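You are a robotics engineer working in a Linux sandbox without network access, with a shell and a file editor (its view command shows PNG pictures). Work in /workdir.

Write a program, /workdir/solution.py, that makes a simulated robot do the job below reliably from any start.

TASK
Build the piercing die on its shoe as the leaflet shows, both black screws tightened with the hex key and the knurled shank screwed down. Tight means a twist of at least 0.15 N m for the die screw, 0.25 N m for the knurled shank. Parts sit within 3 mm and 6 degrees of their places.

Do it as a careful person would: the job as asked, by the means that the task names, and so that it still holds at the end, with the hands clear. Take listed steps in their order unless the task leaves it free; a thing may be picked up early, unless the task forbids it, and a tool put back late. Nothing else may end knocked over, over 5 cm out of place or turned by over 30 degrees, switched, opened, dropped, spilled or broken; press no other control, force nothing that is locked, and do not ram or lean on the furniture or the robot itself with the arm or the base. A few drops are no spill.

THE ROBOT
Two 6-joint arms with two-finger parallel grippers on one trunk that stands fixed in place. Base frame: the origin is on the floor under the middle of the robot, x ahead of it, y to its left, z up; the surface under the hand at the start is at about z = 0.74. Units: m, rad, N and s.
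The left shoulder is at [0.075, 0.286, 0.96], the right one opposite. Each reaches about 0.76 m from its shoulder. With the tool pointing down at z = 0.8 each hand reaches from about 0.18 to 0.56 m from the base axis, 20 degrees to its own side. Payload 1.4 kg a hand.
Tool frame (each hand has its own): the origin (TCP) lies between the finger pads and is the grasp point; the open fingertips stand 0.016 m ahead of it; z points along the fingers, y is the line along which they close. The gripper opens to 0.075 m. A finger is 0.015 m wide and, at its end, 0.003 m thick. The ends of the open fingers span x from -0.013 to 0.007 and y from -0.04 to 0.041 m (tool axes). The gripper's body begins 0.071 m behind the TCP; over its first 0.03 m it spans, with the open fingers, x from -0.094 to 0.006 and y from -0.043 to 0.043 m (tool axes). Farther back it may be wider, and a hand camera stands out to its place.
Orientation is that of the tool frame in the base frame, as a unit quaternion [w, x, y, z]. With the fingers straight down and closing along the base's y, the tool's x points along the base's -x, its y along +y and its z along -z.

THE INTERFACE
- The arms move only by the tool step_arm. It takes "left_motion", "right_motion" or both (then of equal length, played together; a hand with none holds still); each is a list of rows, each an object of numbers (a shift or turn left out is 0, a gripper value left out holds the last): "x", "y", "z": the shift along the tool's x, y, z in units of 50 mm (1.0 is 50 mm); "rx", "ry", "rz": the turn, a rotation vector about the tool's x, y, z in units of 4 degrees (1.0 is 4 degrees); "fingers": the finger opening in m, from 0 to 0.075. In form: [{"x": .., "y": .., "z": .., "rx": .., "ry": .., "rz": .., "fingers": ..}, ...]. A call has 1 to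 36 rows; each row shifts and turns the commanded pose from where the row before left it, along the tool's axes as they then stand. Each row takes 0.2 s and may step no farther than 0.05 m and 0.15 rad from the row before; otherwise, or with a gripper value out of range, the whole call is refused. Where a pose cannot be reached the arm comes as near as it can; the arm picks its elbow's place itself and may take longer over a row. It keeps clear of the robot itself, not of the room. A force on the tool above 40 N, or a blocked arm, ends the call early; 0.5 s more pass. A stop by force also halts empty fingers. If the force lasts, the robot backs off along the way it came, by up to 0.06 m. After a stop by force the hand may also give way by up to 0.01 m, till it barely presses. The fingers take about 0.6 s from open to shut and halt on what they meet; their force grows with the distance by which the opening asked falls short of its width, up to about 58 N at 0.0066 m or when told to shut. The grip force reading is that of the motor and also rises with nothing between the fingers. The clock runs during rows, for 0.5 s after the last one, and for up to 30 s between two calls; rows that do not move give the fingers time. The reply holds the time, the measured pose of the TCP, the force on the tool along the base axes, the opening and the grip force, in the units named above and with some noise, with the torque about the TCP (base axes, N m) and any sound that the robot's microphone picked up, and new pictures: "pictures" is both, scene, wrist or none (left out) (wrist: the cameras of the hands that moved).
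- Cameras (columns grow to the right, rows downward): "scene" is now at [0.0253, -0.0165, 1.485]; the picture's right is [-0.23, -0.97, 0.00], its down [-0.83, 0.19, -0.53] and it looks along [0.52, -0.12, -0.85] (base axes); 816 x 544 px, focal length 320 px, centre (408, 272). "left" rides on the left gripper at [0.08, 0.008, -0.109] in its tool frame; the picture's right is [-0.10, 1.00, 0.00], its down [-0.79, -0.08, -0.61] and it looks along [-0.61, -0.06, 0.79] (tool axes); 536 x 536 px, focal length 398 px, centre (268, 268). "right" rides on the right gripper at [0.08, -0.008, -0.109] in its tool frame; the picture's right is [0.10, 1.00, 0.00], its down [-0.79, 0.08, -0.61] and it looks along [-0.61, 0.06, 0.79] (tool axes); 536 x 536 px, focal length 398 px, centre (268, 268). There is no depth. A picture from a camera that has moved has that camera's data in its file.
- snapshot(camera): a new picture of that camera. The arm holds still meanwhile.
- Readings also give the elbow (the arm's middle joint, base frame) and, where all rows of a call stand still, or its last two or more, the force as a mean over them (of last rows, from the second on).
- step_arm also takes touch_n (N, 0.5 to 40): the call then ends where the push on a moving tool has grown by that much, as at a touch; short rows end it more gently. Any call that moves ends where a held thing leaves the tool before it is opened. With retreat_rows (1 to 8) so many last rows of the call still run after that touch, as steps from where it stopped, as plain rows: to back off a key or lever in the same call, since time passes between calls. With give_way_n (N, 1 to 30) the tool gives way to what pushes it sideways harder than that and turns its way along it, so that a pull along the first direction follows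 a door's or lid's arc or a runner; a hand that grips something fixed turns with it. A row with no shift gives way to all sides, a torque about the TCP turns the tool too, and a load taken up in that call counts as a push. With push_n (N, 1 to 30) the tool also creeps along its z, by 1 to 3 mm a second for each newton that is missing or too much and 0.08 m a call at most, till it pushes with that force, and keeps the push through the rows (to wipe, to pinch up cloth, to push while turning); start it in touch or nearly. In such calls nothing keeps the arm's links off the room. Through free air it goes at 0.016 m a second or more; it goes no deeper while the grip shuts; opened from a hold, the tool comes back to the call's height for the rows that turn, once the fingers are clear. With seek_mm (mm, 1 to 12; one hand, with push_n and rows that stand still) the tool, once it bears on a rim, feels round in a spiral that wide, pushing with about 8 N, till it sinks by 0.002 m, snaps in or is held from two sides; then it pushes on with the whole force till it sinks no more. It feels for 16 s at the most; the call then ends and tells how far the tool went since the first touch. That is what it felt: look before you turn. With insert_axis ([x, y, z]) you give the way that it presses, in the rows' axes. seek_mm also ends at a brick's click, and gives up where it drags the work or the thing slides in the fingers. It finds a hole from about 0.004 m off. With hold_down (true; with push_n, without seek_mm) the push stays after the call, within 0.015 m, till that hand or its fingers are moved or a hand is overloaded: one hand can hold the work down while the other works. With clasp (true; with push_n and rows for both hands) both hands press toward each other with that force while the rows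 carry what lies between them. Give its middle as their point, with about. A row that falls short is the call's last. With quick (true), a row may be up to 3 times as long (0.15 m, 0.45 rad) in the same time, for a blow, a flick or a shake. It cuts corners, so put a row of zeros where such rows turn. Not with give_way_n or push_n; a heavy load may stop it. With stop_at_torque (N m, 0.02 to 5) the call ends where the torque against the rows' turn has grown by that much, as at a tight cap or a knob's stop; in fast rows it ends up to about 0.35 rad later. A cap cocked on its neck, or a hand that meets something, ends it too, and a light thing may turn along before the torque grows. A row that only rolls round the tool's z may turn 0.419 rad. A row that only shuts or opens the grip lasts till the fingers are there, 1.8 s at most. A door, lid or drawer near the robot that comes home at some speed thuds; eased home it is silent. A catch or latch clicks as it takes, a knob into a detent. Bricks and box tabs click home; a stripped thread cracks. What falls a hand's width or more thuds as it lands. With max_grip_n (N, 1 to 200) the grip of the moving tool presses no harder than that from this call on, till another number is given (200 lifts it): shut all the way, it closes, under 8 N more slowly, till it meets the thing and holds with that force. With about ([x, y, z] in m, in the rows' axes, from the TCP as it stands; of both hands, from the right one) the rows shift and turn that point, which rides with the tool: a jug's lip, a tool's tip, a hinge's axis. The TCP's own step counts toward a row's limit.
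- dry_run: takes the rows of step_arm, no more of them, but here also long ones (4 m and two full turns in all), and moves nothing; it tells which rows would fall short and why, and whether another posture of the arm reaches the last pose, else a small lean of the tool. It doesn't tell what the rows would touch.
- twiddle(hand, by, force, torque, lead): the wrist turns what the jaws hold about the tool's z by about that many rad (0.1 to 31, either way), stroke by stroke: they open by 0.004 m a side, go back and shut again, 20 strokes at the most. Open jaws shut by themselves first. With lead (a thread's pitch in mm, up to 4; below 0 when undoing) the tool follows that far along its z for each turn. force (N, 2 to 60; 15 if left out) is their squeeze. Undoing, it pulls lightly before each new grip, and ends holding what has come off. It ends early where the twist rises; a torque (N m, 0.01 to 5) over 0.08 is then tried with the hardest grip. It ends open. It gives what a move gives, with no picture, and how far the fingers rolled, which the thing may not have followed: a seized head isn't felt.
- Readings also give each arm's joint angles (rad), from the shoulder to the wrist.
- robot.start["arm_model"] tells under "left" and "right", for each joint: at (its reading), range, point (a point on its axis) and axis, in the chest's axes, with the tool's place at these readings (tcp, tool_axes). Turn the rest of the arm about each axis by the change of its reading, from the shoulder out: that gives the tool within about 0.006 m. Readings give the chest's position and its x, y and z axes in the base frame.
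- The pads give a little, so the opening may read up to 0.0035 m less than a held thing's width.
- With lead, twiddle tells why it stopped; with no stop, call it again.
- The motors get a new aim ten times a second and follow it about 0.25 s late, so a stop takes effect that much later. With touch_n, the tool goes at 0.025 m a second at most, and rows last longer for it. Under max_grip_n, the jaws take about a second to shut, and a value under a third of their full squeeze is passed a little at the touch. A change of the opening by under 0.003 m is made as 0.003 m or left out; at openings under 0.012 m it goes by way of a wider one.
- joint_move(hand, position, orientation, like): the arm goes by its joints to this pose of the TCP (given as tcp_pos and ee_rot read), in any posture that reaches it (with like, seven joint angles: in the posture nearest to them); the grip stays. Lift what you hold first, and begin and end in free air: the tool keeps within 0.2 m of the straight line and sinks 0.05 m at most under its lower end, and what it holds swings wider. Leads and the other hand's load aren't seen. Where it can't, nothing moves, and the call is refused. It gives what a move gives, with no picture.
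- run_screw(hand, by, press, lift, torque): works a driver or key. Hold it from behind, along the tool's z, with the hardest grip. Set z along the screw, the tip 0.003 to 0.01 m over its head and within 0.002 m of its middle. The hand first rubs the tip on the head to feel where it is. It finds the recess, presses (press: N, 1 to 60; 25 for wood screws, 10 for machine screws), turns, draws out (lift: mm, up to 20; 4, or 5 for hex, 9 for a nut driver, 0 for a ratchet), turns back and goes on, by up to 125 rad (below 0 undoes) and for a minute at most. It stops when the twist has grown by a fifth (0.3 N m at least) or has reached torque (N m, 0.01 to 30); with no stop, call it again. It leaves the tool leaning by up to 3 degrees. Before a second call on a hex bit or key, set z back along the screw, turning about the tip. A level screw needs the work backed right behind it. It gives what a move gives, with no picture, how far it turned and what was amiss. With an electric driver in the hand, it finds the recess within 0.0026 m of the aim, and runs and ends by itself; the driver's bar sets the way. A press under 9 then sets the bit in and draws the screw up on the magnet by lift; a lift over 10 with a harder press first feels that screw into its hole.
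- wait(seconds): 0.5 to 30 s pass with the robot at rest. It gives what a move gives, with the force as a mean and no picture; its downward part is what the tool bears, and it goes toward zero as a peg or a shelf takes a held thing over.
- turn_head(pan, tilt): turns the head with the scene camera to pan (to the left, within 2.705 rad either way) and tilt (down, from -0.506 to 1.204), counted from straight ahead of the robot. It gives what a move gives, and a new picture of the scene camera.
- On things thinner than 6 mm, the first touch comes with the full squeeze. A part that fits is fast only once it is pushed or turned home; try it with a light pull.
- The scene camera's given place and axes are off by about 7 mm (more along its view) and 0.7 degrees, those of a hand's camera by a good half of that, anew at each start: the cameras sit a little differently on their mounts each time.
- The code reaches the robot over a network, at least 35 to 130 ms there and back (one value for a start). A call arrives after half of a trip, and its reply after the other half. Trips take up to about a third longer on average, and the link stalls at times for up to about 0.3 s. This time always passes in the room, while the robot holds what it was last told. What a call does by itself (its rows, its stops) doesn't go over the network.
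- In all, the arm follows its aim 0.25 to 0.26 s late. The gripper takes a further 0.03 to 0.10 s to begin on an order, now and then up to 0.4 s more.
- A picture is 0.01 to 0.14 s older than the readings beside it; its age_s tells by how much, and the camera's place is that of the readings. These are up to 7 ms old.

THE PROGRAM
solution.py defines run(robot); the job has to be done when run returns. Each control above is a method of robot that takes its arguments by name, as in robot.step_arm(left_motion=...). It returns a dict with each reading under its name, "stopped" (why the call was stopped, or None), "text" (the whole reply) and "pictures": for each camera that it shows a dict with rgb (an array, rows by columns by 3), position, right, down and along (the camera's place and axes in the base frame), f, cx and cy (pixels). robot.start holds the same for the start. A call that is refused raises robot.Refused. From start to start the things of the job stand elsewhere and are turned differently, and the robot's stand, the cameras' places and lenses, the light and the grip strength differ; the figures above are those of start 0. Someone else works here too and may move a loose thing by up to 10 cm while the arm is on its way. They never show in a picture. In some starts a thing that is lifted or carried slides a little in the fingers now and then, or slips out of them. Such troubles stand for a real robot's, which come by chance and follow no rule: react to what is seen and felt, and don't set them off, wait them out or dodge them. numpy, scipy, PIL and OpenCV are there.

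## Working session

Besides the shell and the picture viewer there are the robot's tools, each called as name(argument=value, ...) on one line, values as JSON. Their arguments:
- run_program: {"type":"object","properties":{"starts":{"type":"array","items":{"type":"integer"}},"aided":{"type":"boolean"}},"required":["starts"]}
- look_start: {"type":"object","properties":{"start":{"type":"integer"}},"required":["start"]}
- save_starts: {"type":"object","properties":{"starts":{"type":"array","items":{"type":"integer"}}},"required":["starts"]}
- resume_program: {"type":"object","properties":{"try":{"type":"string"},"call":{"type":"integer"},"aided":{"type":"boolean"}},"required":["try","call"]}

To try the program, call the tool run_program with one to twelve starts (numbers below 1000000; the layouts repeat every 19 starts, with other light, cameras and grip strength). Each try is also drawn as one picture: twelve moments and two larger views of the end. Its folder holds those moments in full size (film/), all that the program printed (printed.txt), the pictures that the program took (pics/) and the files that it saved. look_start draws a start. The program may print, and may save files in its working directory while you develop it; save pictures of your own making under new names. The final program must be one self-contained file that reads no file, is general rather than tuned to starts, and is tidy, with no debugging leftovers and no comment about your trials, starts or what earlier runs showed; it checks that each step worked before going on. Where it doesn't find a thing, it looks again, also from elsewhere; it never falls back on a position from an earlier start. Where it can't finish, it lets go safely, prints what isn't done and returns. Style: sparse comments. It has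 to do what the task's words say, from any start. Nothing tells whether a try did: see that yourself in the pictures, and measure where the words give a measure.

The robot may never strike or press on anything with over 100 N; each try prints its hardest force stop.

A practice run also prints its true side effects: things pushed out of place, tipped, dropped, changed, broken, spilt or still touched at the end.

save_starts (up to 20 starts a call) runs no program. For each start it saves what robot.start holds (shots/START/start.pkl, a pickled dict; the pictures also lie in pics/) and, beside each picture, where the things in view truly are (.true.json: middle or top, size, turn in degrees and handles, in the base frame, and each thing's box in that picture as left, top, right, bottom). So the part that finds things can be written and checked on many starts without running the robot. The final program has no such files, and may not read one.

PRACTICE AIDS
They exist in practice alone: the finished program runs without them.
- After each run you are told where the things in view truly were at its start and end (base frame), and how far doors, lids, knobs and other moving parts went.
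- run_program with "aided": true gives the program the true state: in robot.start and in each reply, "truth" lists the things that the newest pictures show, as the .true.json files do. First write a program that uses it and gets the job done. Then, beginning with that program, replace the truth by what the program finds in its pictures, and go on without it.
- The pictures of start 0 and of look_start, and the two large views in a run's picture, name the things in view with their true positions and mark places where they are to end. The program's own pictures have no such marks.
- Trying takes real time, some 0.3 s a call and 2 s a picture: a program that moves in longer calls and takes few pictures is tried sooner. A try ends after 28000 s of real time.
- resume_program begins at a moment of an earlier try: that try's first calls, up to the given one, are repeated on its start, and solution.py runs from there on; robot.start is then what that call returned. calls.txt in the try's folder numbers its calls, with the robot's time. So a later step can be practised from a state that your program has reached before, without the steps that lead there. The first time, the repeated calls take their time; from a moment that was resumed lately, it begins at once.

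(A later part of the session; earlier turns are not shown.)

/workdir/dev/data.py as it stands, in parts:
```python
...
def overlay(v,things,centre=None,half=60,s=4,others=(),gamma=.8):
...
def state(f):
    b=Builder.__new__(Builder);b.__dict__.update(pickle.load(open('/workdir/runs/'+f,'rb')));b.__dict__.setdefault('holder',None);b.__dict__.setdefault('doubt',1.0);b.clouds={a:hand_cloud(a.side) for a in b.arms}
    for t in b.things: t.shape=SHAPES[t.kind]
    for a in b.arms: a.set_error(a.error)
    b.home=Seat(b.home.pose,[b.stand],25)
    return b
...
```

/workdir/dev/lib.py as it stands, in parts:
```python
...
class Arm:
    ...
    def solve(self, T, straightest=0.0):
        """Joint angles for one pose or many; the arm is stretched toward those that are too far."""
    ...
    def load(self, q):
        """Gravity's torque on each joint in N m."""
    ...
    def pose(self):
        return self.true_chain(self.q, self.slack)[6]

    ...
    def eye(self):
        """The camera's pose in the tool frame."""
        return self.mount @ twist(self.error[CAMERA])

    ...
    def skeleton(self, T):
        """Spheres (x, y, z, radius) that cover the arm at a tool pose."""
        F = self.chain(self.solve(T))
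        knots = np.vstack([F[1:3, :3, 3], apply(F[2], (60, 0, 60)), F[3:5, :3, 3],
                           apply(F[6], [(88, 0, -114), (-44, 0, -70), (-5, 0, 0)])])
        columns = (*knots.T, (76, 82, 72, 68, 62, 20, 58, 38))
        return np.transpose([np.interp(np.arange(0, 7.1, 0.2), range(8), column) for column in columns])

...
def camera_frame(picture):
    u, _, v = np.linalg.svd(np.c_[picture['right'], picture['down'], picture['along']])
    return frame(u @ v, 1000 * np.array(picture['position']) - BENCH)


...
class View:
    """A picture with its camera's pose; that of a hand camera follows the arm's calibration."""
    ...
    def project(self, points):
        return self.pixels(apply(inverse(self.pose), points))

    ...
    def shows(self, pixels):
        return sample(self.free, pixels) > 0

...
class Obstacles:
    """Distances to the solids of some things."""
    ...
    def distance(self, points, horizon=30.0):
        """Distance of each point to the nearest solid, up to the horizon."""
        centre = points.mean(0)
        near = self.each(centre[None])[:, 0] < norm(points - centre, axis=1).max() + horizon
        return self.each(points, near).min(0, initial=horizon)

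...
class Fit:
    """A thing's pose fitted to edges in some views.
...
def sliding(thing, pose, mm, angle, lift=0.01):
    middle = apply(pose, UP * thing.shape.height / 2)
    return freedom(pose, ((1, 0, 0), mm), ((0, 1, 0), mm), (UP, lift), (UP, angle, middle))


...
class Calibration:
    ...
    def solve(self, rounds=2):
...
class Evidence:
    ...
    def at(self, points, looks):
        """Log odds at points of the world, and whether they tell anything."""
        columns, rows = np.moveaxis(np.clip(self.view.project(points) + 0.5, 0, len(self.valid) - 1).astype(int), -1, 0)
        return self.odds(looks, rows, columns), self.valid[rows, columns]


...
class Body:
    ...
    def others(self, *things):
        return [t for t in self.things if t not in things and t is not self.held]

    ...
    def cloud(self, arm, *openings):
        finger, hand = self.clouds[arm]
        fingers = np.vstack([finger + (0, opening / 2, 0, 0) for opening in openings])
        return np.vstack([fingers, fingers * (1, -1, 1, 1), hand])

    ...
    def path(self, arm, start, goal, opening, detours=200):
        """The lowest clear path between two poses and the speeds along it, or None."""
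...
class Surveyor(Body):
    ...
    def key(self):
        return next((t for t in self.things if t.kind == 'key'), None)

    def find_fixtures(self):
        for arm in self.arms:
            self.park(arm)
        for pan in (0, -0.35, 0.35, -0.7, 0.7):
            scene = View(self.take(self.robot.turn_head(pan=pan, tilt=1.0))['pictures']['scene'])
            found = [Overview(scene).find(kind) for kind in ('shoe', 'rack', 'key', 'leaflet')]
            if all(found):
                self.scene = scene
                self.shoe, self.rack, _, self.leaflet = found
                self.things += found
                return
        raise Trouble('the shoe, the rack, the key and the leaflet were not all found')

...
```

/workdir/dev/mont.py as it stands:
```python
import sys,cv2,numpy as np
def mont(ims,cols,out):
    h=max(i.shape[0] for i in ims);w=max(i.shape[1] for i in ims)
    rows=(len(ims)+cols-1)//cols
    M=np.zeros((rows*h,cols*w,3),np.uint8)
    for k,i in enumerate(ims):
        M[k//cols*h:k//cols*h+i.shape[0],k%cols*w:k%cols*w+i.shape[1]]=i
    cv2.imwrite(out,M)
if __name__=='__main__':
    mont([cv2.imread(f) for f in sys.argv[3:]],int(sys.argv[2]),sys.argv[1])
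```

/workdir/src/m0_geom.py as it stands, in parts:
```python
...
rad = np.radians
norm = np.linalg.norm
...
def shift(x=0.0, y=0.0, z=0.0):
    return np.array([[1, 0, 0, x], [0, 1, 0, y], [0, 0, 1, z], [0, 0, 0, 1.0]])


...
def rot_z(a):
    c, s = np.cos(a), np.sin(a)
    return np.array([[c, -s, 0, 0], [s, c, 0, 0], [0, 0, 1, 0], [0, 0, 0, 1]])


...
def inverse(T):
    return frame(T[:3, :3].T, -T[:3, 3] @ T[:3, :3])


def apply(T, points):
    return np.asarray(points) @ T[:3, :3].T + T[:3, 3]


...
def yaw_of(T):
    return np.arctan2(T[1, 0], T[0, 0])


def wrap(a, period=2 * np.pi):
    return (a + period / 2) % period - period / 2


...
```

```bash
cd /workdir; grep -n -B12 -A16 "LOST" runs/062_start77/notes.txt | grep -v "wide\|host" | cut -c1-190; echo -----; grep -n -B12 -A16 "LOST" runs/062_start86/notes.txt | grep -v "wide\|host" | cut -c1-190; cat dev/sh.py | head -30
```

```text
962-   track 2 0.85 244 [-0.33 -0.35  0.59] arm [-0.44 -1.24 -0.15] [0.29 0.31 0.28]
963-  centre [-0.32 -0.41  0.34]
968-  inspect plate 0.84 359 [-0.51 -0.67  0.32] -0.04 [0.84, 0.47, 0.29, 0.26, 0.29, 0.29] (array([9.8 , 1.79, 0.  ]), 90.0, 0)
969-== state 1525 fit a bush
970-bush plan right 0.4 1.64 tilt 0 [ 1.5  0.  33. ] drop 6 [ 339.17 -595.11   13.5 ] to [ 447.88 -170.79   75.  ]
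972-  spot bush q -3.14 1.0 share 0.09 149 [6. 8. 0.] [ 0.06 -0.07  0.02  0.06]
973:LOST the bush is not where it was
974-sweep 71 8 0 0
975-  part bush [ 429.74 -618.09   13.5 ] 0 2.27 2468 6.25
976-bush plan right 0.51 1.79 tilt 16 [-1.59  0.   32.99] drop 6 [ 469.71 -379.55   13.5 ] to [ 447.88 -170.79   75.  ]
977-  spot bush q 2.38 1.0 share 0.64 162 [1.  0.5 0. ] [ 0.53  0.2  -1.3  -0.2 ]
978-   miss [ 0.88 -0.27  0.74]
979-  grip 28.1 30.0 [ 0.31 -0.01  1.22  0.2   0.24 -0.12]
980-  vantages 100 [(310, 126, 13)] barred 0
989-   track 2 0.62 162 [-1.33  0.13  0.37] arm [-2.37 -0.8   0.51] [0.36 0.34 0.45]
-----
80-   track 1 0.72 29 [ 0.74  0.44 -0.49] arm [-0.  0. -0.] [0.75 0.24 0.64]
81-   miss [ 0.13 -0.46  0.06]
82-   down -0.34 -1 [-0.13 -0.04] F [0.1 0.4 3. ] 0.7
83-pin plan right 2.77 2.26 tilt -40 [12.06  0.   36.15] drop 3 [345. 130.   5.] to [527.59 -86.79   5.  ]
84-  spot pin q 2.82 1.0 share 0.48 54 [1.5 0.5 0. ] [ 0.17  0.3   0.08 -0.01]
86-  sight pin 0.09 70 [ 0.71 -0.15  1.51]
87-   miss [-0.23 -0.08 -1.13]
88-  grip 0.0 10.0 [-1.96  0.79  0.12 -0.29  0.02 -0.1 ]
89:LOST the pin did not come between the fingers
90-sweep 37 6 0 0
91-  part pin [331.91  82.51   5.  ] 90 2.06 755 5.99
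92-pin plan left 0.45 0.45 tilt 80 [-12.28   0.    26.21] drop 0 [331.91  82.51   5.  ] to [332.63 117.63   5.  ]
93-  spot pin q 2.92 1.0 share 0.64 59 [-0.5 -2.5  0. ] [ 0.21 -0.21 -0.28  0.24]
94-   miss [ 0.39  0.02 -1.65]
95-  grip 8.8 10.0 [ 1.22  1.24 -1.12  0.05  0.13 -0.08]
97-   track 1 0.85 34 [ 0.28 -0.31 -0.75] arm [ 0.  0. -0.] [1.24 0.1  0.37]
98-   miss [ 0.54 -0.3   0.41]
99-   down 0.08 -1 [-0.14  0.06] F [-0.2  0.5  3.4] 0.7
100-pin plan right 2.77 2.26 tilt -40 [12.06  0.   36.15] drop 3 [345. 130.   5.] to [527.59 -86.79   5.  ]
101-  settle 2 [-2.3 -3.3 -0.4] [-0.01  0.03  0.  ]
102-  spot pin q 2.9 1.0 share 0.51 51 [0.  0.5 0. ] [ 0.63  0.34  0.1  -0.52]
104-  sight pin 0.93 70 [ 1.43 -2.7  -2.27]
105-   miss [0.33 0.72 0.42]
import sys,glob,cv2
from mont import mont
d=sorted(glob.glob(f'/workdir/runs/{sys.argv[1]}'))[-1];pat=sys.argv[2] if len(sys.argv)>2 else '';lo,hi=(int(a) for a in sys.argv[3:5]) if len(sys.argv)>4 else (0,1e9)
F=[f for f in sorted(glob.glob(d+'/shots/*.png')) if any(p in f.split('/')[-1] for p in pat.split(',')) and lo<=int(f.split('/')[-1][:4])<=hi][:16]
mont([cv2.imread(f) for f in F],4 if len(F)>6 or len(F)==4 else min(3,len(F)),'/workdir/v/a.png');print(len(F))
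```

```bash
cd /workdir; grep -n -E "return key|way back|sight key|key plan|foot" runs/062_start88/notes.txt | cut -c1-160; cd dev; python sh.py 062_start88 spot 1637 1720
```

```text
155:  foot [  0.69  -1.42 -12.19]
230:  sight key 0.91 97 [-0.51  0.48  1.15]
231:key plan 14.84 right tilt 48.0 17 [126, 126]
233:  sight key 0.93 144 [-0.03 -2.15 -0.78]
524:  return key 3.83 stand 17.0
525:  way back 10.0 0.09 0.3
539:  foot [  0.     0.12 -20.94]
541:  sight key 0.88 92 [-1.3   2.22 -0.22]
543:  sight key 0.91 123 [-0.68  0.02  0.79]
544:key plan 14.84 right tilt 48.0 17 [126, 126]
546:  sight key 0.96 110 [-1.5   1.87  0.35]
909:  return key 3.32 stand 17.0
910:  way back 10.0 0.24 0.3
924:  foot [ -0.98   0.14 -21.09]
926:  sight key 0.93 98 [-0.01  2.16  0.53]
929:  sight key 0.91 86 [ 0.06  0.96 -0.02]
1082:key plan right 1.93 2.12 tilt 56 [-3.09  0.   98.64] drop 0 [ 597.4  -461.48   63.25] to [544.84 149.99   6.  ]
1084:  sight key 0.31 131 [ 0.88 -1.49  1.62]
1088:key plan right 1.76 2.12 tilt 56 [-3.09  0.   98.64] drop 0 [ 597.4  -461.48   63.25] to [544.84 149.99   6.  ]
1090:  sight key 0.24 99 [-3.03 -0.99  1.66]
1094:key plan right 1.76 2.12 tilt 56 [-3.09  0.   98.64] drop 0 [ 597.4  -461.48   63.25] to [544.84 149.99   6.  ]
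1096:  sight key 0.43 84 [-0.83 -2.8   5.49]
1100:key plan right 2.58 2.57 tilt 72 [-1.21  0.   98.03] drop 0 [ 597.4  -461.48   63.25] to [492.64 226.96   6.  ]
1103:  sight key 0.59 154 [ 1.12 -0.26 -0.45]
1119:  foot [ -0.22  -0.35 -18.89]
1121:  sight key 0.94 84 [-0.77 -0.01  0.61]
1224:  foot [  0.02  -0.12 -10.7 ]
1265:key plan right 2.57 3.38 tilt 72 [-1.21  0.   98.03] drop 0 [492.64 226.96  65.  ] to [ 597.4  -461.48    4.25]
1267:  sight key 0.84 143 [-1.95 -1.47  0.83]
1270:  way back 0.0 0.3 0.3
1287:  foot [ -0.18  -0.57 -20.61]
1289:  sight key 0.9 102 [ 0.31  2.12 -0.25]
7
```

View /workdir/v/a.png

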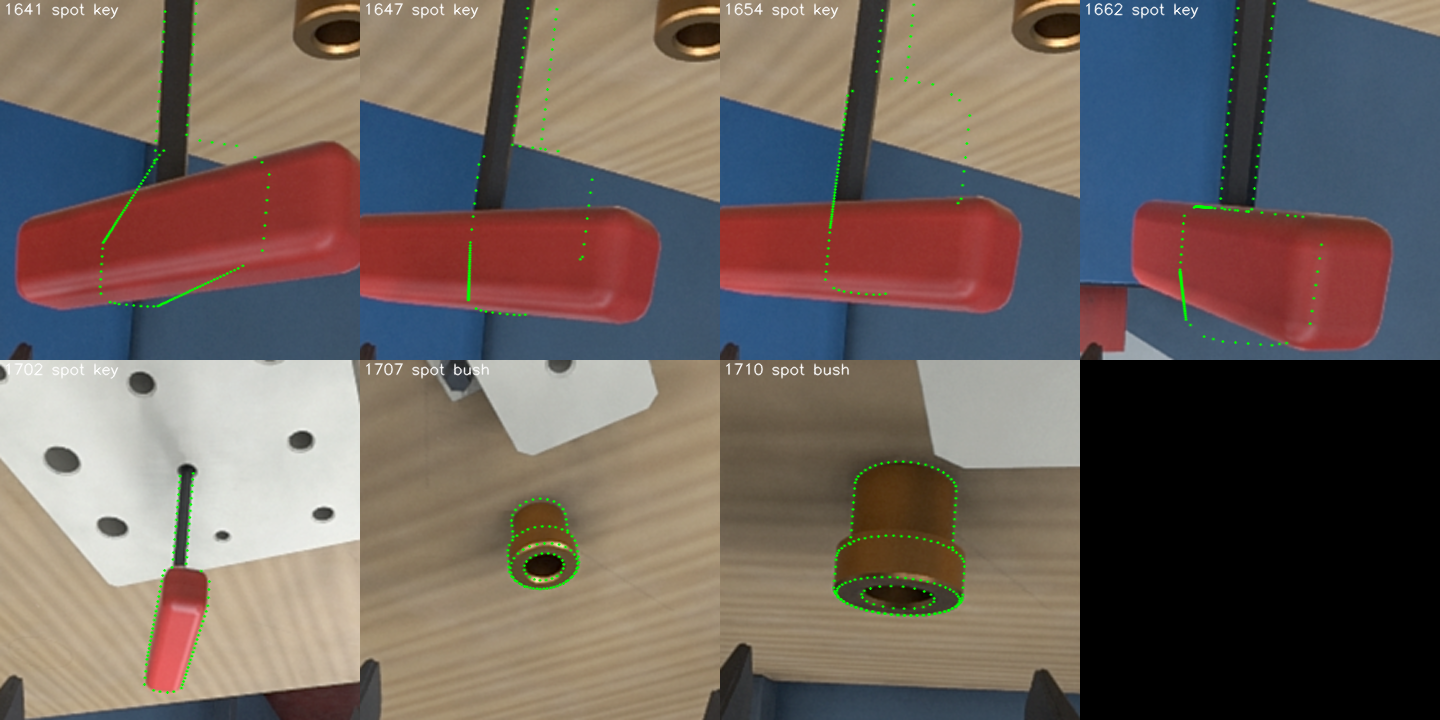

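```bash
cd /workdir; ls runs/062_start88/pics | head -5; ls runs/062_start88/pics | wc -l; cat runs/062_start88/pics/$(ls runs/062_start88/pics | grep json | sed -n 5p); sed -n '1540,1560p' runs/062_start88/calls.txt | cut -c1-200; cat dev/mont.py; cat dev/w.py
```

```text
000_left.json
000_left.png
000_right.json
000_right.png
000_scene.json
728
{"position": [0.3604, 0.3052, 1.052], "right": [-0.0404, 0.9452, -0.324], "down": [0.7322, 0.2487, 0.6341], "along": [0.68, -0.2117, -0.7021], "f": 397.9, "cx": 268.0, "cy": 268.0, "age_s": 0.029}1540 2288.2 s snapshot
1541 2289.2 s step_arm
1542 2289.4 s snapshot
1543 2308.7 s step_arm
1544 2311.6 s step_arm
1545 2312.5 s step_arm
1546 2312.8 s snapshot
1547 2321.1 s step_arm
1548 2322.0 s joint_move
1549 2323.0 s step_arm
1550 2323.2 s snapshot
1551 2324.9 s step_arm
1552 2325.8 s step_arm
1553 2327.0 s step_arm
1554 2327.9 s step_arm
1555 2328.9 s step_arm
1556 2330.0 s step_arm
1557 2331.3 s step_arm
1558 2332.5 s step_arm
1559 2336.9 s step_arm
1560 2338.0 s joint_move
import sys,cv2,numpy as np
def mont(ims,cols,out):
    h=max(i.shape[0] for i in ims);w=max(i.shape[1] for i in ims)
    rows=(len(ims)+cols-1)//cols
    M=np.zeros((rows*h,cols*w,3),np.uint8)
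    for k,i in enumerate(ims):
        M[k//cols*h:k//cols*h+i.shape[0],k%cols*w:k%cols*w+i.shape[1]]=i
    cv2.imwrite(out,M)
if __name__=='__main__':
    mont([cv2.imread(f) for f in sys.argv[3:]],int(sys.argv[2]),sys.argv[1])
# whole pictures of shots
from data import *
import sys
run,lo,hi=sys.argv[1],int(sys.argv[2]),int(sys.argv[3]);ims=[]
for f in sorted(glob.glob(f'/workdir/runs/{run}/shots/*.pkl')):
    c=int(f.split('/')[-1][:4])
    if lo<=c<=hi:
        d=pickle.load(open(f,'rb'));im=overlay(d['view'],d['things'],None,s=1);cv2.putText(im,f.split('/')[-1][:-4]+' '+d['view'].arm.name,(3,14),0,.5,(255,255,255),1,cv2.LINE_AA);ims.append(im)
mont(ims[:9],3,'/workdir/v/a.png');print(len(ims))
```

```bash
cd /workdir/dev; cat > at.py <<'E'
# crops of all pictures of a run that show a point: at.py RUN x y z lo hi [half_mm]
import sys,glob,json,cv2,numpy as np
from mont import mont
run=sys.argv[1];P=np.array(sys.argv[2:5],float);lo,hi=int(sys.argv[5]),int(sys.argv[6]);H=float(sys.argv[7]) if len(sys.argv)>7 else 70
calls=[int(l.split()[0]) for l in open(f'/workdir/runs/{run}/calls.txt') if l.split()[-1] in('snapshot','turn_head')]
F=sorted(glob.glob(f'/workdir/runs/{run}/pics/*.json'),key=lambda f:int(f.split('/')[-1].split('_')[0]))[3:]
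print(len(calls),len(F))
ims=[]
for c,f in zip(calls,F):
    if not lo<=c<=hi: continue
    j=json.load(open(f));d=P-j['position'];l=np.array([d@j[k] for k in('right','down','along')])
    if l[2]<.05: continue
    u=l[:2]/l[2]*j['f']+[j['cx'],j['cy']]
    if (u<0).any() or (u>536).any(): continue
    h=H/1000/l[2]*j['f'];s=120/h
    im=cv2.warpAffine(cv2.imread(f[:-4]+'png'),np.array([[s,0,120-s*u[0]],[0,s,120-s*u[1]]]),(240,240))
    cv2.putText(im,f'{c} {f.split("_")[-1][:1]}',(3,14),0,.5,(0,255,255),1,cv2.LINE_AA);ims.append(im)
if len(ims)>24: ims=[ims[int(i)] for i in np.linspace(0,len(ims)-1,24)]
mont(ims,6,'/workdir/v/a.png');print(len(ims))
E
python at.py 062_start88 0.618 -0.44 0.83 880 1645
```

```text
361 361
24
```

View /workdir/v/a.png

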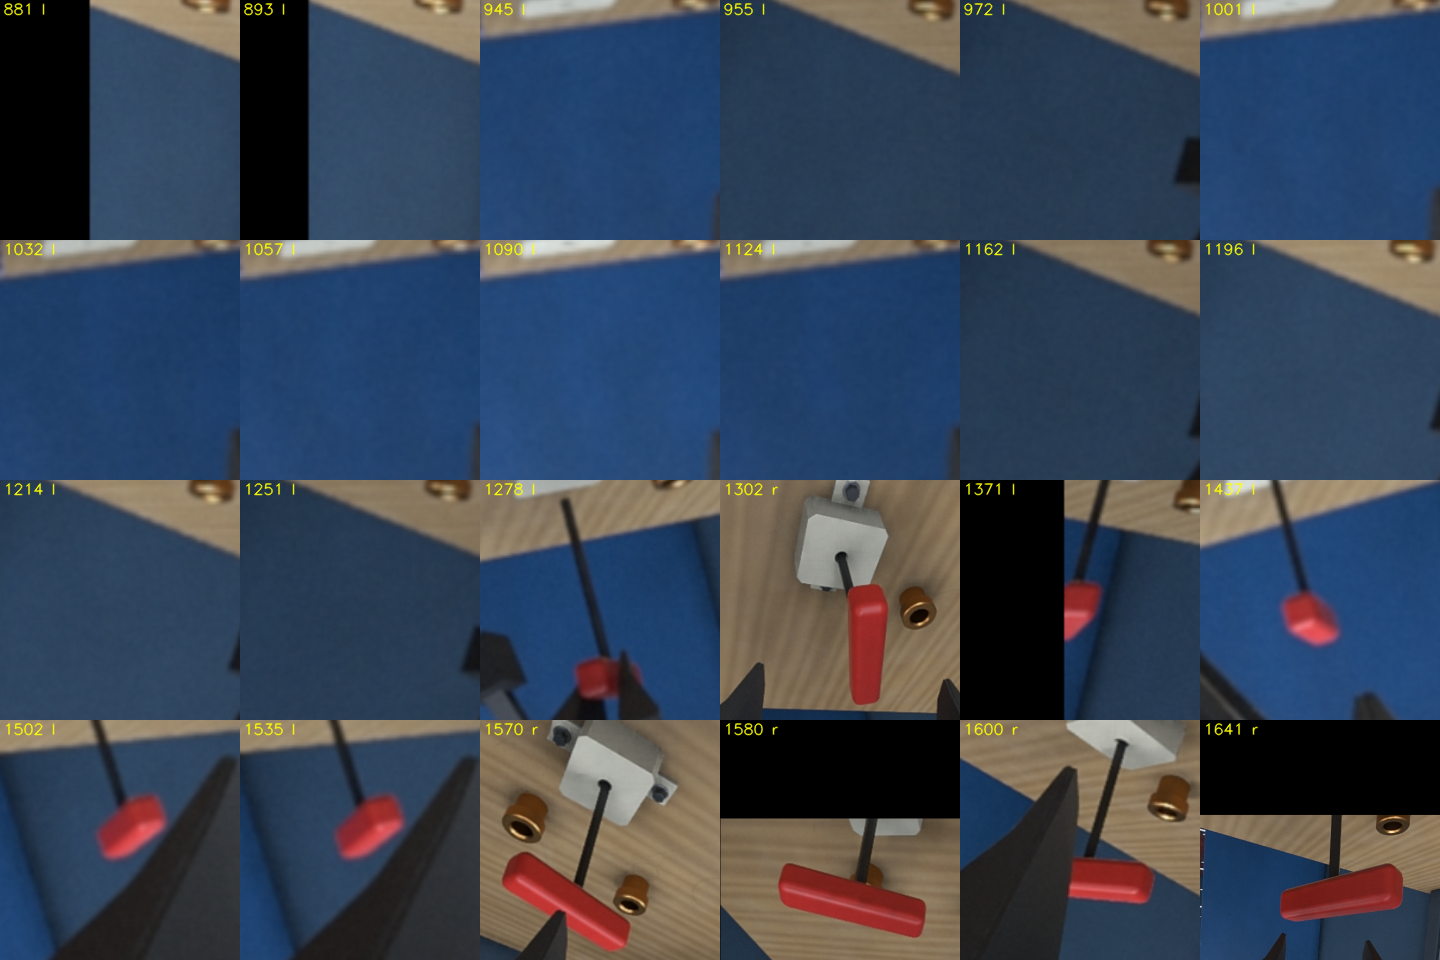

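```bash
cd /workdir/dev; python at.py 062_start88 0.618 -0.44 0.80 1536 1645 110; sed -n '1,200p' ../runs/062_start88/notes.txt | grep -E "^key|^stand"; grep -n "tight path\|STOP\|lag" ../runs/062_start88/notes.txt | tail
```

```text
361 361
12
key 1.97 4.91 0.68 [-7.  5.  0.] [ 597.4  -461.48    4.25] 88.38
stand 2.22 5.0 0.59 [-1.  0.  0.] [ 596.96 -461.43   -1.87] 88.36
597:  STOP right stopped in row 7 (right hand): the torque grew by the amount asked; the commanded pose is now the measured one [] [-2.7 -0.9 -1.1] 17.3
614:  STOP right stopped in row 10 (right hand): the torque grew by the amount asked; the commanded pose is now the measured one [] [-3.3 -1.3 -0.3] 17.3
889:  STOP right stopped in row 8 (right hand): the torque grew by the amount asked; the commanded pose is now the measured one [] [-3.2 -0.7 -0.9] 17.1
906:  STOP right stopped in row 10 (right hand): the torque grew by the amount asked; the commanded pose is now the measured one [] [-3.4 -0.9 -1. ] 17.1
938:  lag left [ 3.45  0.93 -1.8 ] [ 4.58 -0.42 -1.16] None
1016:  lag right [3.97 2.61 2.67] [4.05 2.61 2.62] None
1191:  lag right [-6.22  0.69  0.18] [-5.35 -0.97  1.76] None
1200:  lag right [ 5.29 -2.    0.81] [ 6.83 -2.01 -0.19] None
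1254:  STOP right stopped in row 30 (right hand): the torque grew by the amount asked; the commanded pose is now the measured one [] [4.  4.1 2.8] 42.9
1257:  STOP right stopped in row 3 (right hand): the torque grew by the amount asked; the commanded pose is now the measured one [] [-6.  -1.  -2.6] 42.6
```

View /workdir/v/a.png

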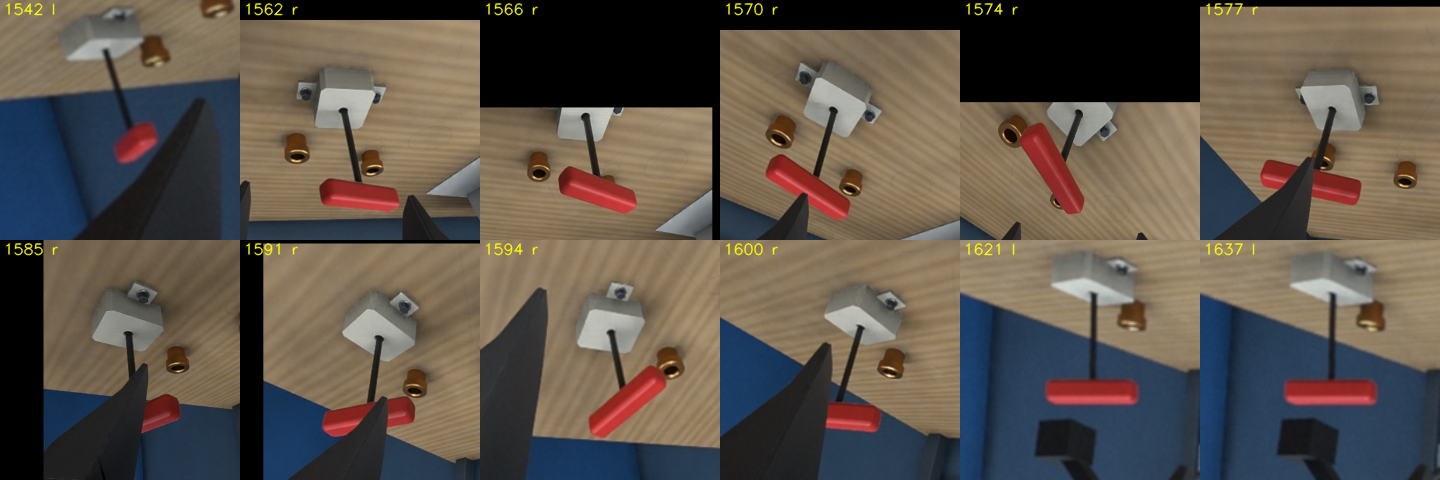

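```bash
cd /workdir/dev; sed -n '1574,1595p' ../runs/062_start88/calls.txt; sed -n 1,60p data.py | cut -c1-220
```

```text
1574 2350.1 s snapshot
1575 2352.3 s step_arm
1576 2353.3 s step_arm
1577 2353.5 s snapshot
1578 2354.8 s step_arm
1579 2355.8 s step_arm
1580 2356.1 s snapshot
1581 2358.5 s step_arm
1582 2359.4 s joint_move
1583 2360.4 s step_arm
1584 2361.3 s step_arm
1585 2361.6 s snapshot
1586 2365.4 s step_arm
1587 2366.4 s step_arm
1588 2366.6 s snapshot
1589 2369.7 s step_arm
1590 2370.6 s step_arm
1591 2370.8 s snapshot
1592 2372.7 s step_arm
1593 2373.6 s step_arm
1594 2373.8 s snapshot
1595 2377.7 s step_arm
from lib import *
import glob
from mont import mont
def load(f):
    d=pickle.load(open(f,'rb'))
    arms={n:Arm(n,d['start']) for n in('left','right')};V=[]
    for n,p,q,sl,w in d['views']:
        a=arms.get(n)
        if a: a.q,a.slack,a.width=q,sl,w
        V.append(View(p,a))
    T={}
    for L in d['truth']:
        for t in L or []: T[(t['name'],tuple(np.round(t['centre'],2)))]=t
    return arms,V,list(T.values())
def ortho(v,x0,x1,y0,y1,z,s):
    x,y=np.meshgrid(np.arange(x1,x0,-s),np.arange(y1,y0,-s),indexing='ij')
    return sample(v.rgb,v.project(np.dstack([x,y,0*x+z])))[:,:,::-1].copy()
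class Run:
    def __init__(s,f):
        if not f.endswith('pkl'): f=sorted(glob.glob(f'/workdir/runs/{f}/log.pkl'))[-1]
        s.d=d=pickle.load(open(f,'rb'));s.arms={n:Arm(n,d['start']) for n in('left','right')}
        for a,e in zip(s.arms.values(),d['err']): a.error=e
        s.things=[Thing(*t) for t in d['things']];s.truth=list((d['truth'] or {}).values())
        s.pics=[l for l in d['log'] if l[0] in('pic','cal')]
    def view(s,l):
        if isinstance(l,int): l=s.pics[l]
        a=s.arms[l[1]];a.q,a.slack,a.width=l[4:7];p=dict(s.d['start']['pictures'][l[1]],rgb=l[3]);v=View(p,a);v.tag=l[2];return v
    def thing(s,k): return [t for t in s.things if t.kind==k][0]
def overlay(v,things,centre=None,half=60,s=4,others=(),gamma=.8):
    im=np.clip((v.rgb[:,:,::-1]/255.)**gamma*255,0,255).astype(np.uint8)
    c=np.array([268,268]) if centre is None else np.clip(v.project(centre).astype(int),half,536-half)
    if centre is None: half=268
    im=cv2.resize(im[c[1]-half:c[1]+half,c[0]-half:c[0]+half],None,fx=s,fy=s,interpolation=cv2.INTER_CUBIC)
    for t in things:
        P=edge_points(v,t,t.pose,others)[0]
        for p in v.project(apply(t.pose,P)): cv2.circle(im,tuple(np.round(((p-c+half+.5)*s-.5)*8).astype(int).tolist()),7,(0,255,0),-1,cv2.LINE_AA,3)
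    return im
Arm.astray=np.zeros(3)
def state(f):
    b=Builder.__new__(Builder);b.__dict__.update(pickle.load(open('/workdir/runs/'+f,'rb')));b.__dict__.setdefault('holder',None);b.__dict__.setdefault('doubt',1.0);b.clouds={a:hand_cloud(a.side) for a in b.arms}
    for t in b.things: t.shape=SHAPES[t.kind]
    for a in b.arms: a.set_error(a.error)
    b.home=Seat(b.home.pose,[b.stand],25)
    return b
def tilt_of(h): return round(np.degrees(np.arctan2(h.pose[0,2],-h.pose[2,2])))
def layout_dir(n): return '019_start1' if n==1 else f'024_start{n}' if n in(0,3,4,6,7,8,9) else f'025_start{n}'
def layout(n):
    b=layout0(n)
    for t in b.things: t.shape=SHAPES[t.kind]
    r=Run(layout_dir(n));b.views=[r.view(l) for l in r.pics];b.locate_leaflet(b.views);b.truth=r.truth
    b.bench[b.bench[:,0]>b.bench[:,0].mean(),0]-=45
    return b
def layout0(n): return state(layout_dir(n)+'/'+sorted(glob.glob(f'/workdir/runs/{layout_dir(n)}/state*.pkl'))[0].split('/')[-1])
exec('KIND='+open('/workdir/dev/x_common.py').read().split('KIND=')[1].split('def finish')[0])

def fresh(n):
    import re
    for d in sorted(glob.glob('/workdir/runs/0[4-9]*_start*')+glob.glob('/workdir/runs/1*_start*'),reverse=True):
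        if int(d.split('start')[1])%19==n and int(d.split('/')[-1][:3])>=47 and os.path.exists(d+'/log.pkl') and (S:=glob.glob(d+'/state*.pkl')):
            return state(min(S,key=lambda f:int(re.findall(r'state(\d+)',f)[0]))[len('/workdir/runs/'):])
```

```bash
cd /workdir/dev; export OMP_NUM_THREADS=1 OPENBLAS_NUM_THREADS=1; cat >> data.py <<'E'

def picture(run,call):
    import json
    calls=[int(l.split()[0]) for l in open(f'/workdir/runs/{run}/calls.txt') if l.split()[-1] in('snapshot','turn_head')]
    f=sorted(glob.glob(f'/workdir/runs/{run}/pics/*.json'),key=lambda f:int(f.split('/')[-1].split('_')[0]))[3+calls.index(call)]
    j=json.load(open(f));j['rgb']=cv2.imread(f[:-4]+'png')[:,:,::-1];return f.split('_')[-1][:-5],j
def view_at(b,run,call,width=75):
    n,j=picture(run,call);a=[a for a in b.arms if a.name==n][0]
    a.reading=camera_frame(j)@inverse(a.mount);a.q=a.solve(a.reading);a.width=width;a.slack=0;a.astray=np.zeros(3)
    return View(j,a)
E
cat > h1.py <<'E'
from data import *
b=state('062_start88/state1542.pkl');R='062_start88'
V=[view_at(b,R,c) for c in (1574,1577,1580,1585)]
a=V[0].arm;cloud=b.cloud(a,75);K=Obstacles([b.key]);b.headroom=75
for u,v in zip(V,V[1:]):
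    a.q=u.q
    p,sp=b.path(a,u.tool,v.tool,75)
    print(u.tool[:3,3],v.tool[:3,3])
    for T,s in zip(p,sp):
        d=K.distance(apply(T,cloud[:,:3]),99)-cloud[:,3];i=d.argmin();print('  ',T[:3,3],round(d[i],1),cloud[i],s)
mont([overlay(v,[b.key],None,s=1) for v in V],2,'/workdir/v/a.png')
E
python h1.py
```

```text
[ 565.63 -430.63  188.14] [ 530.48 -370.33  167.29]
   [ 565.63 -430.63  188.14] 49.0 [ -44.      0.   -225.     49.98] 45.0
   [ 563.88 -426.99  186.98] 49.0 [ -44.      0.   -225.     49.98] 45.0
   [ 562.1  -423.38  185.82] 49.0 [ -44.      0.   -225.     49.98] 45.0
   [ 560.3  -419.81  184.66] 49.0 [ -44.      0.   -225.     49.98] 45.0
   [ 558.47 -416.27  183.5 ] 49.0 [ -44.      0.   -225.     49.98] 45.0
   [ 556.62 -412.76  182.35] 49.0 [ -44.      0.   -225.     49.98] 45.0
   [ 554.74 -409.29  181.19] 49.0 [ -44.      0.   -225.     49.98] 45.0
   [ 552.84 -405.85  180.03] 49.0 [ -44.      0.   -225.     49.98] 45.0
   [ 550.92 -402.45  178.87] 49.0 [ -44.      0.   -225.     49.98] 45.0
   [ 548.97 -399.08  177.71] 49.0 [ -44.      0.   -225.     49.98] 45.0
   [ 547.01 -395.74  176.55] 49.0 [ -44.      0.   -225.     49.98] 45.0
   [ 545.01 -392.44  175.4 ] 49.0 [ -44.      0.   -225.     49.98] 45.0
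   [ 543.   -389.18  174.24] 49.0 [ -44.      0.   -225.     49.98] 45.0
   [ 540.96 -385.95  173.08] 49.0 [ -44.      0.   -225.     49.98] 45.0
   [ 538.91 -382.76  171.92] 49.0 [ -44.      0.   -225.     49.98] 45.0
   [ 536.83 -379.6   170.76] 49.0 [ -44.      0.   -225.     49.98] 45.0
   [ 534.73 -376.47  169.6 ] 49.0 [ -44.      0.   -225.     49.98] 45.0
   [ 532.61 -373.39  168.45] 49.0 [ -44.      0.   -225.     49.98] 45.0
   [ 530.48 -370.33  167.29] 49.0 [ -44.      0.   -225.     49.98] 45.0
   [ 530.48 -370.33  167.29] 49.0 [ -44.      0.   -225.     49.98] 45.0
[ 530.48 -370.33  167.29] [ 560.39 -362.3   227.62]
   [ 530.48 -370.33  167.29] 49.0 [ -44.      0.   -225.     49.98] 45.0
   [ 536.46 -368.74  179.35] 49.0 [ -44.      0.   -225.     49.98] 45.0
   [ 542.45 -367.14  191.42] 49.0 [ -44.      0.   -225.     49.98] 45.0
   [ 548.43 -365.54  203.48] 49.0 [ -44.      0.   -225.     49.98] 45.0
   [ 554.41 -363.92  215.55] 49.0 [ -44.      0.   -225.     49.98] 45.0
   [ 560.39 -362.3   227.62] 49.0 [ -44.      0.   -225.     49.98] 45.0
   [ 560.39 -362.3   227.62] 49.0 [ -44.      0.   -225.     49.98] 45.0
[ 560.39 -362.3   227.62] [ 602.18 -360.09  124.37]
   [ 560.39 -362.3   227.62] 49.0 [ -44.      0.   -225.     49.98] 45.0
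   [ 563.17 -362.22  220.73] 49.0 [ -44.      0.   -225.     49.98] 45.0
   [ 565.94 -362.13  213.85] 49.0 [ -44.      0.   -225.     49.98] 45.0
   [ 568.73 -362.03  206.97] 49.0 [ -44.      0.   -225.     49.98] 45.0
   [ 571.51 -361.92  200.08] 49.0 [ -44.      0.   -225.     49.98] 45.0
   [ 574.29 -361.8   193.2 ] 49.0 [ -44.      0.   -225.     49.98] 45.0
   [ 577.07 -361.67  186.32] 49.0 [ -44.      0.   -225.     49.98] 45.0
   [ 579.86 -361.53  179.43] 49.0 [ -44.      0.   -225.     49.98] 45.0
   [ 582.65 -361.39  172.55] 45.2 [ -3.   -39.3   16.     0.17] 45.0
   [ 585.43 -361.23  165.67] 40.2 [ -3.   -39.3   16.     0.17] 44.18446530717176
   [ 588.22 -361.06  158.78] 36.1 [ -3.   -39.3   16.     0.17] 39.68767679299394
   [ 591.01 -360.89  151.9 ] 33.3 [ -3.   -39.3   16.     0.17] 36.63649856594646
   [ 593.8  -360.7   145.02] 31.9 [ -7.   -39.83  12.     0.19] 35.1420435355842
   [ 596.59 -360.5   138.13] 30.6 [-11.   -40.35   8.     0.29] 33.70895105669304
   [ 599.39 -360.3   131.25] 29.4 [-19.   -41.4    0.     0.55] 32.394468261449525
   [ 602.18 -360.09  124.37] 28.2 [-23.75 -42.52  -5.     0.71] 26.88612064717134
   [ 602.18 -360.09  124.37] 28.2 [-23.75 -42.52  -5.     0.71] 26.88612064717137
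```

View /workdir/v/a.png

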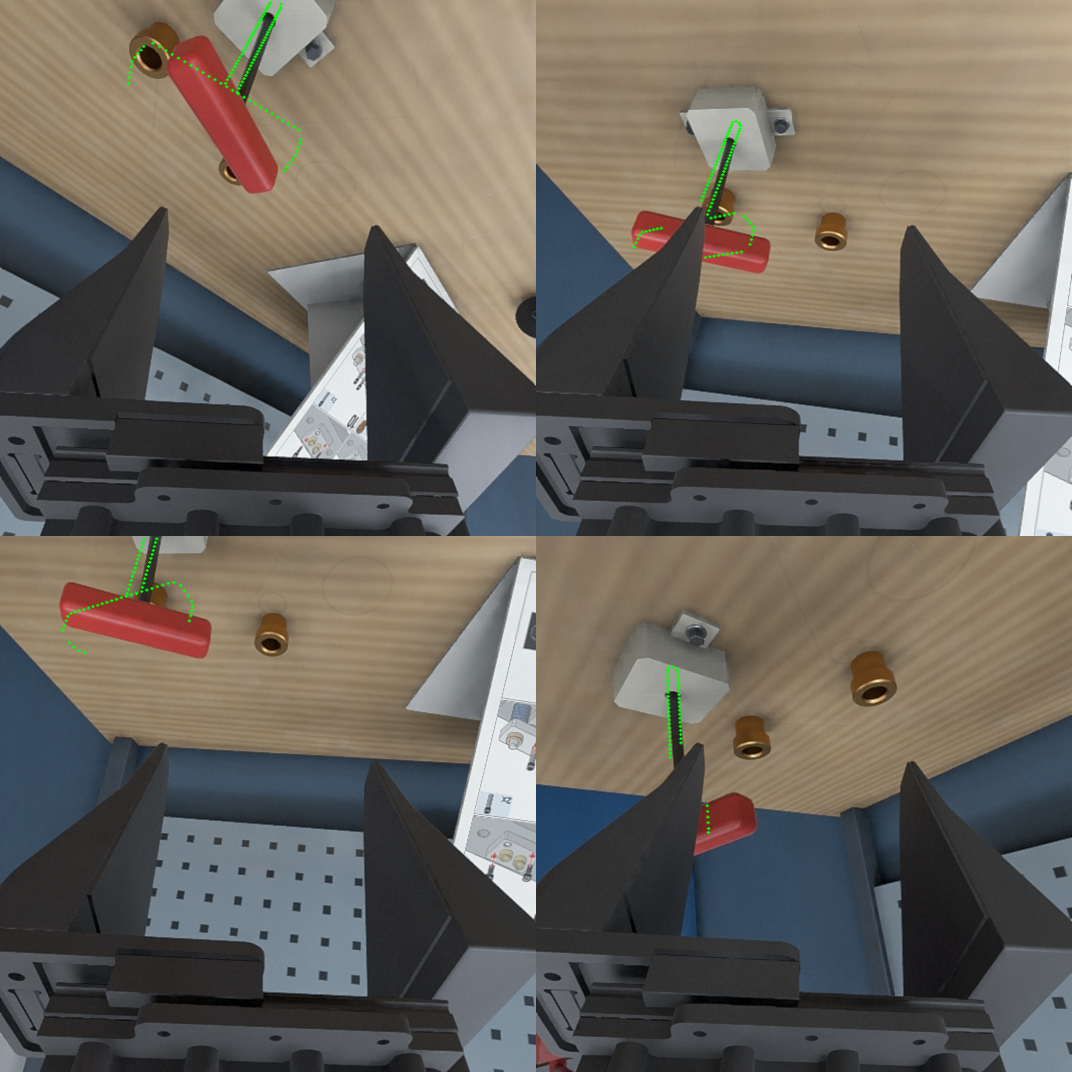

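```bash
cd /workdir/dev; export OMP_NUM_THREADS=1 OPENBLAS_NUM_THREADS=1; cat > h2.py <<'E'
from data import *
import sys
R=sys.argv[1];b=state(R+'/'+sys.argv[2]);lo,hi=int(sys.argv[3]),int(sys.argv[4])
calls=[int(l.split()[0]) for l in open(f'/workdir/runs/{R}/calls.txt') if l.split()[-1]=='snapshot']
k=b.key;print('model',np.degrees(wrap(yaw_of(k.pose)-yaw_of(b.home.pose),np.pi)))
for c in calls:
    if not lo<=c<=hi: continue
    v=view_at(b,R,c);P=apply(k.pose,[(x,y,109) for x,y in((40,0),(-40,0),(0,40),(0,-40))])
    if v.shows(v.project(P)).mean()<.7 or apply(inverse(v.pose),P)[:,2].min()<50: continue
    v.play=3*np.eye(3);F=[]
    for a in range(-90,90,12):
        T=b.home.pose@rot_z(rad(a));F.append(Fit([v],k,T,np.c_[sliding(k,T,1,.1),.02*np.eye(6)[:,3:5]],b.others(k),(10,6,3,2,2)))
    f=max(F,key=lambda f:f.share*f.count**.3);print(c,v.arm.name,round(f.share,2),f.count,round(np.degrees(wrap(yaw_of(f.pose)-yaw_of(b.home.pose),np.pi))),round(norm(v.pose[:3,3]-k.middle)))
E
python h2.py 062_start88 state1542.pkl 1295 1670
```

```text
model 17.00000000000108
1302 right 0.95 98 18 235
1305 right 0.92 86 18 225
1409 left 1.0 43 18 644
1437 left 1.0 44 18 643
1458 left 0.95 42 16 729
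1483 left 0.98 41 16 729
1502 left 0.95 38 15 658
1519 left 0.95 39 15 659
1527 left 1.0 39 16 659
1535 left 1.0 39 16 659
1542 left 1.0 39 16 659
1562 right 0.96 82 -25 295
1566 right 0.88 107 -24 277
1570 right 0.94 70 -24 304
1574 right 0.79 87 -23 239
1577 right 0.92 71 -22 279
1580 right 1.0 68 -24 294
1594 right 0.96 74 -23 419
1604 right 0.63 78 -20 256
1621 left 0.75 55 -21 595
1637 left 0.78 55 -20 594
1641 right 0.7 129 -20 163
1647 right 0.54 145 -32 161
1654 right 0.55 142 -33 161
1662 right 0.75 142 3 139
```

```bash
cd /workdir/dev; export OMP_NUM_THREADS=1 OPENBLAS_NUM_THREADS=1; cat > h1.py <<'E'
from data import *
b=state('062_start88/state1542.pkl');R='062_start88'
a=b.arms[1];start=a.pose;print(start[:3,3])
V=[view_at(b,R,c) for c in (1546,1550,1562)]
cloud=b.cloud(a,75);K=Obstacles([b.key]);print(b.key.pose[:3,3],np.degrees(yaw_of(b.key.pose)))
def show(T,s=0,cloud=cloud):
    d=K.distance(apply(T,cloud[:,:3]),199)-cloud[:,3];i=d.argmin();sk=a.skeleton(T);e=K.distance(sk[:22,:3],199)-sk[:22,3]
    print('  ',T[:3,3],round(d[i],1),cloud[i],round(s),'skel',round(e.min()),e.argmin())
for u,v in ((start,V[0].tool),(V[0].tool,V[1].tool)):
    p,sp=b.path(a,u,v,75);print(u[:3,3],v[:3,3])
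    for T,s in list(zip(p,sp))[-14:]: show(T,s)
T=V[1].tool;print(T)
for z in np.linspace(0,T[2,3]-33,6): show(shift(z=-z)@T,0,b.cloud(a,44))
T=shift(z=33-T[2,3])@T;b.headroom=75
p,sp=b.path(a,shift(z=20)@T,V[2].tool,75);print('leave')
for T,s in list(zip(p,sp))[:30:2]: show(T,s)
mont([overlay(v,[b.key],None,s=1) for v in V],3,'/workdir/v/a.png')
E
python h1.py
```

```text
[501.06 -82.11 148.58]
[ 597.4  -461.48    4.25] -74.63121112671114
[501.06 -82.11 148.58] [ 611.82 -377.73  116.36]
   [ 572.86 -218.5   180.  ] 148.2 [  88.     -8.   -114.     20.81] 45 skel 117 5
   [ 579.81 -240.02  180.  ] 139.5 [  88.     -8.   -114.     20.81] 45 skel 117 5
   [ 585.85 -261.95  180.  ] 132.5 [  88.     -8.   -114.     20.81] 45 skel 117 5
   [ 590.98 -284.25  180.  ] 126.0 [  7.   -40.5   16.     0.24] 45 skel 117 5
   [ 595.17 -306.88  180.  ] 105.9 [  7.   -40.5   16.     0.24] 45 skel 117 5
   [ 598.39 -329.79  180.  ] 87.5 [  7.   -40.5   16.     0.24] 45 skel 117 5
   [ 600.65 -352.96  180.  ] 72.1 [  7.   -37.5   16.     0.23] 45 skel 117 5
   [ 601.92 -376.34  180.  ] 62.3 [  7.   -37.5   16.     0.23] 45 skel 117 5
   [ 603.57 -376.57  169.39] 55.2 [  7.   -37.5   16.     0.23] 45 skel 117 5
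   [ 605.22 -376.8   158.79] 49.5 [  7.   -37.5   16.     0.23] 45 skel 117 5
   [ 606.87 -377.04  148.18] 45.6 [  7.   -37.5   16.     0.23] 45 skel 117 5
   [ 608.52 -377.27  137.57] 42.4 [  7.   -37.5    4.     0.23] 45 skel 116 21
   [ 610.17 -377.5   126.97] 39.0 [  7.   -37.5   -5.     0.41] 43 skel 106 21
   [ 611.82 -377.73  116.36] 35.5 [  7.   -37.5  -16.     0.67] 39 skel 95 21
[ 611.82 -377.73  116.36] [ 651.89 -368.12   55.61]
   [ 595.38 -271.16   65.71] 84.0 [-60.36 -60.08 -46.     2.13] 44 skel 117 5
   [ 589.48 -267.6    65.2 ] 85.1 [-60.36 -60.08 -46.     2.13] 45 skel 117 5
   [ 583.56 -264.09   64.68] 84.8 [-77.2  -57.42 -46.     2.44] 45 skel 117 5
   [ 589.78 -273.55   63.86] 78.1 [-77.2  -57.42 -46.     2.44] 45 skel 117 5
   [ 595.99 -283.     63.03] 70.3 [-60.36 -60.08 -46.     2.13] 45 skel 117 5
   [ 602.2  -292.46   62.21] 62.8 [-60.36 -60.08 -46.     2.13] 45 skel 117 5
   [ 608.41 -301.92   61.38] 54.4 [-50.   -64.1  -55.     2.16] 45 skel 114 20
   [ 614.62 -311.38   60.56] 46.4 [-43.52 -62.73 -46.     1.88] 45 skel 105 20
   [ 620.83 -320.83   59.73] 37.1 [-31.   -66.9  -55.     1.94] 36 skel 97 20
   [ 627.05 -330.29   58.91] 28.2 [-31.   -66.9  -55.     1.94] 29 skel 88 20
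   [ 633.26 -339.75   58.09] 20.5 [-12.   -69.7  -55.     1.84] 23 skel 79 21
   [ 639.47 -349.2    57.26] 10.2 [-12.   -69.7  -55.     1.84] 12 skel 69 21
   [ 645.68 -358.66   56.44] 5.2 [-12.   -69.7  -55.     1.84] 12 skel 59 21
   [ 651.89 -368.12   55.61] 7.8 [-12.   -69.7  -55.     1.84] 12 skel 48 21
[[  -0.73    0.26    0.63  651.89]
 [   0.2     0.96   -0.17 -368.12]
 [  -0.65    0.     -0.76   55.61]
 [   0.      0.      0.      1.  ]]
   [ 651.89 -368.12   55.61] 12.5 [  7.   -57.   -55.     1.85] 0 skel 48 21
   [ 651.89 -368.12   51.09] 16.0 [ -6.   -33.   -70.    16.17] 0 skel 46 21
   [ 651.89 -368.12   46.57] 16.0 [ -6.   -33.   -70.    16.17] 0 skel 43 21
   [ 651.89 -368.12   42.04] 16.4 [ -6.   -33.   -70.    16.17] 0 skel 40 21
   [ 651.89 -368.12   37.52] 17.5 [ -6.   -33.   -70.    16.17] 0 skel 38 21
   [ 651.89 -368.12   33.  ] 18.8 [-24.75 -33.   -70.    16.25] 0 skel 36 21
leave
   [ 651.89 -368.12   53.  ] 8.0 [-12.   -69.7  -55.     1.84] 12 skel 47 21
   [ 637.73 -385.54   64.25] -7.8 [-12.   -69.7  -55.     1.84] 12 skel 44 21
   [ 623.16 -401.91   75.5 ] -6.5 [ -6.8  -62.06 -38.     1.36] 12 skel 48 21
   [ 608.25 -417.24   86.76] -7.2 [-12.44 -37.5  -23.     0.88] 12 skel 59 21
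   [ 593.05 -431.52   98.01] -8.1 [-23.75 -42.52  -5.     0.71] 12 skel 75 21
   [ 577.63 -444.75  109.26] 4.8 [-23.75 -37.5   -5.     0.7 ] 12 skel 93 21
   [ 562.04 -456.95  120.51] 3.8 [-11.    37.5    8.     0.28] 12 skel 113 21
   [ 546.35 -468.12  131.77] 18.0 [-7.   39.83 12.    0.19] 20 skel 117 5
   [ 530.61 -478.27  143.02] 38.9 [-3.   39.3  16.    0.17] 43 skel 117 5
   [ 514.88 -487.42  154.27] 60.5 [-3.   39.3  16.    0.17] 45 skel 117 5
   [ 499.21 -495.59  165.52] 82.0 [-3.   39.3  16.    0.17] 45 skel 117 5
   [ 483.67 -502.81  176.78] 103.2 [-3.   39.3  16.    0.17] 45 skel 117 5
```

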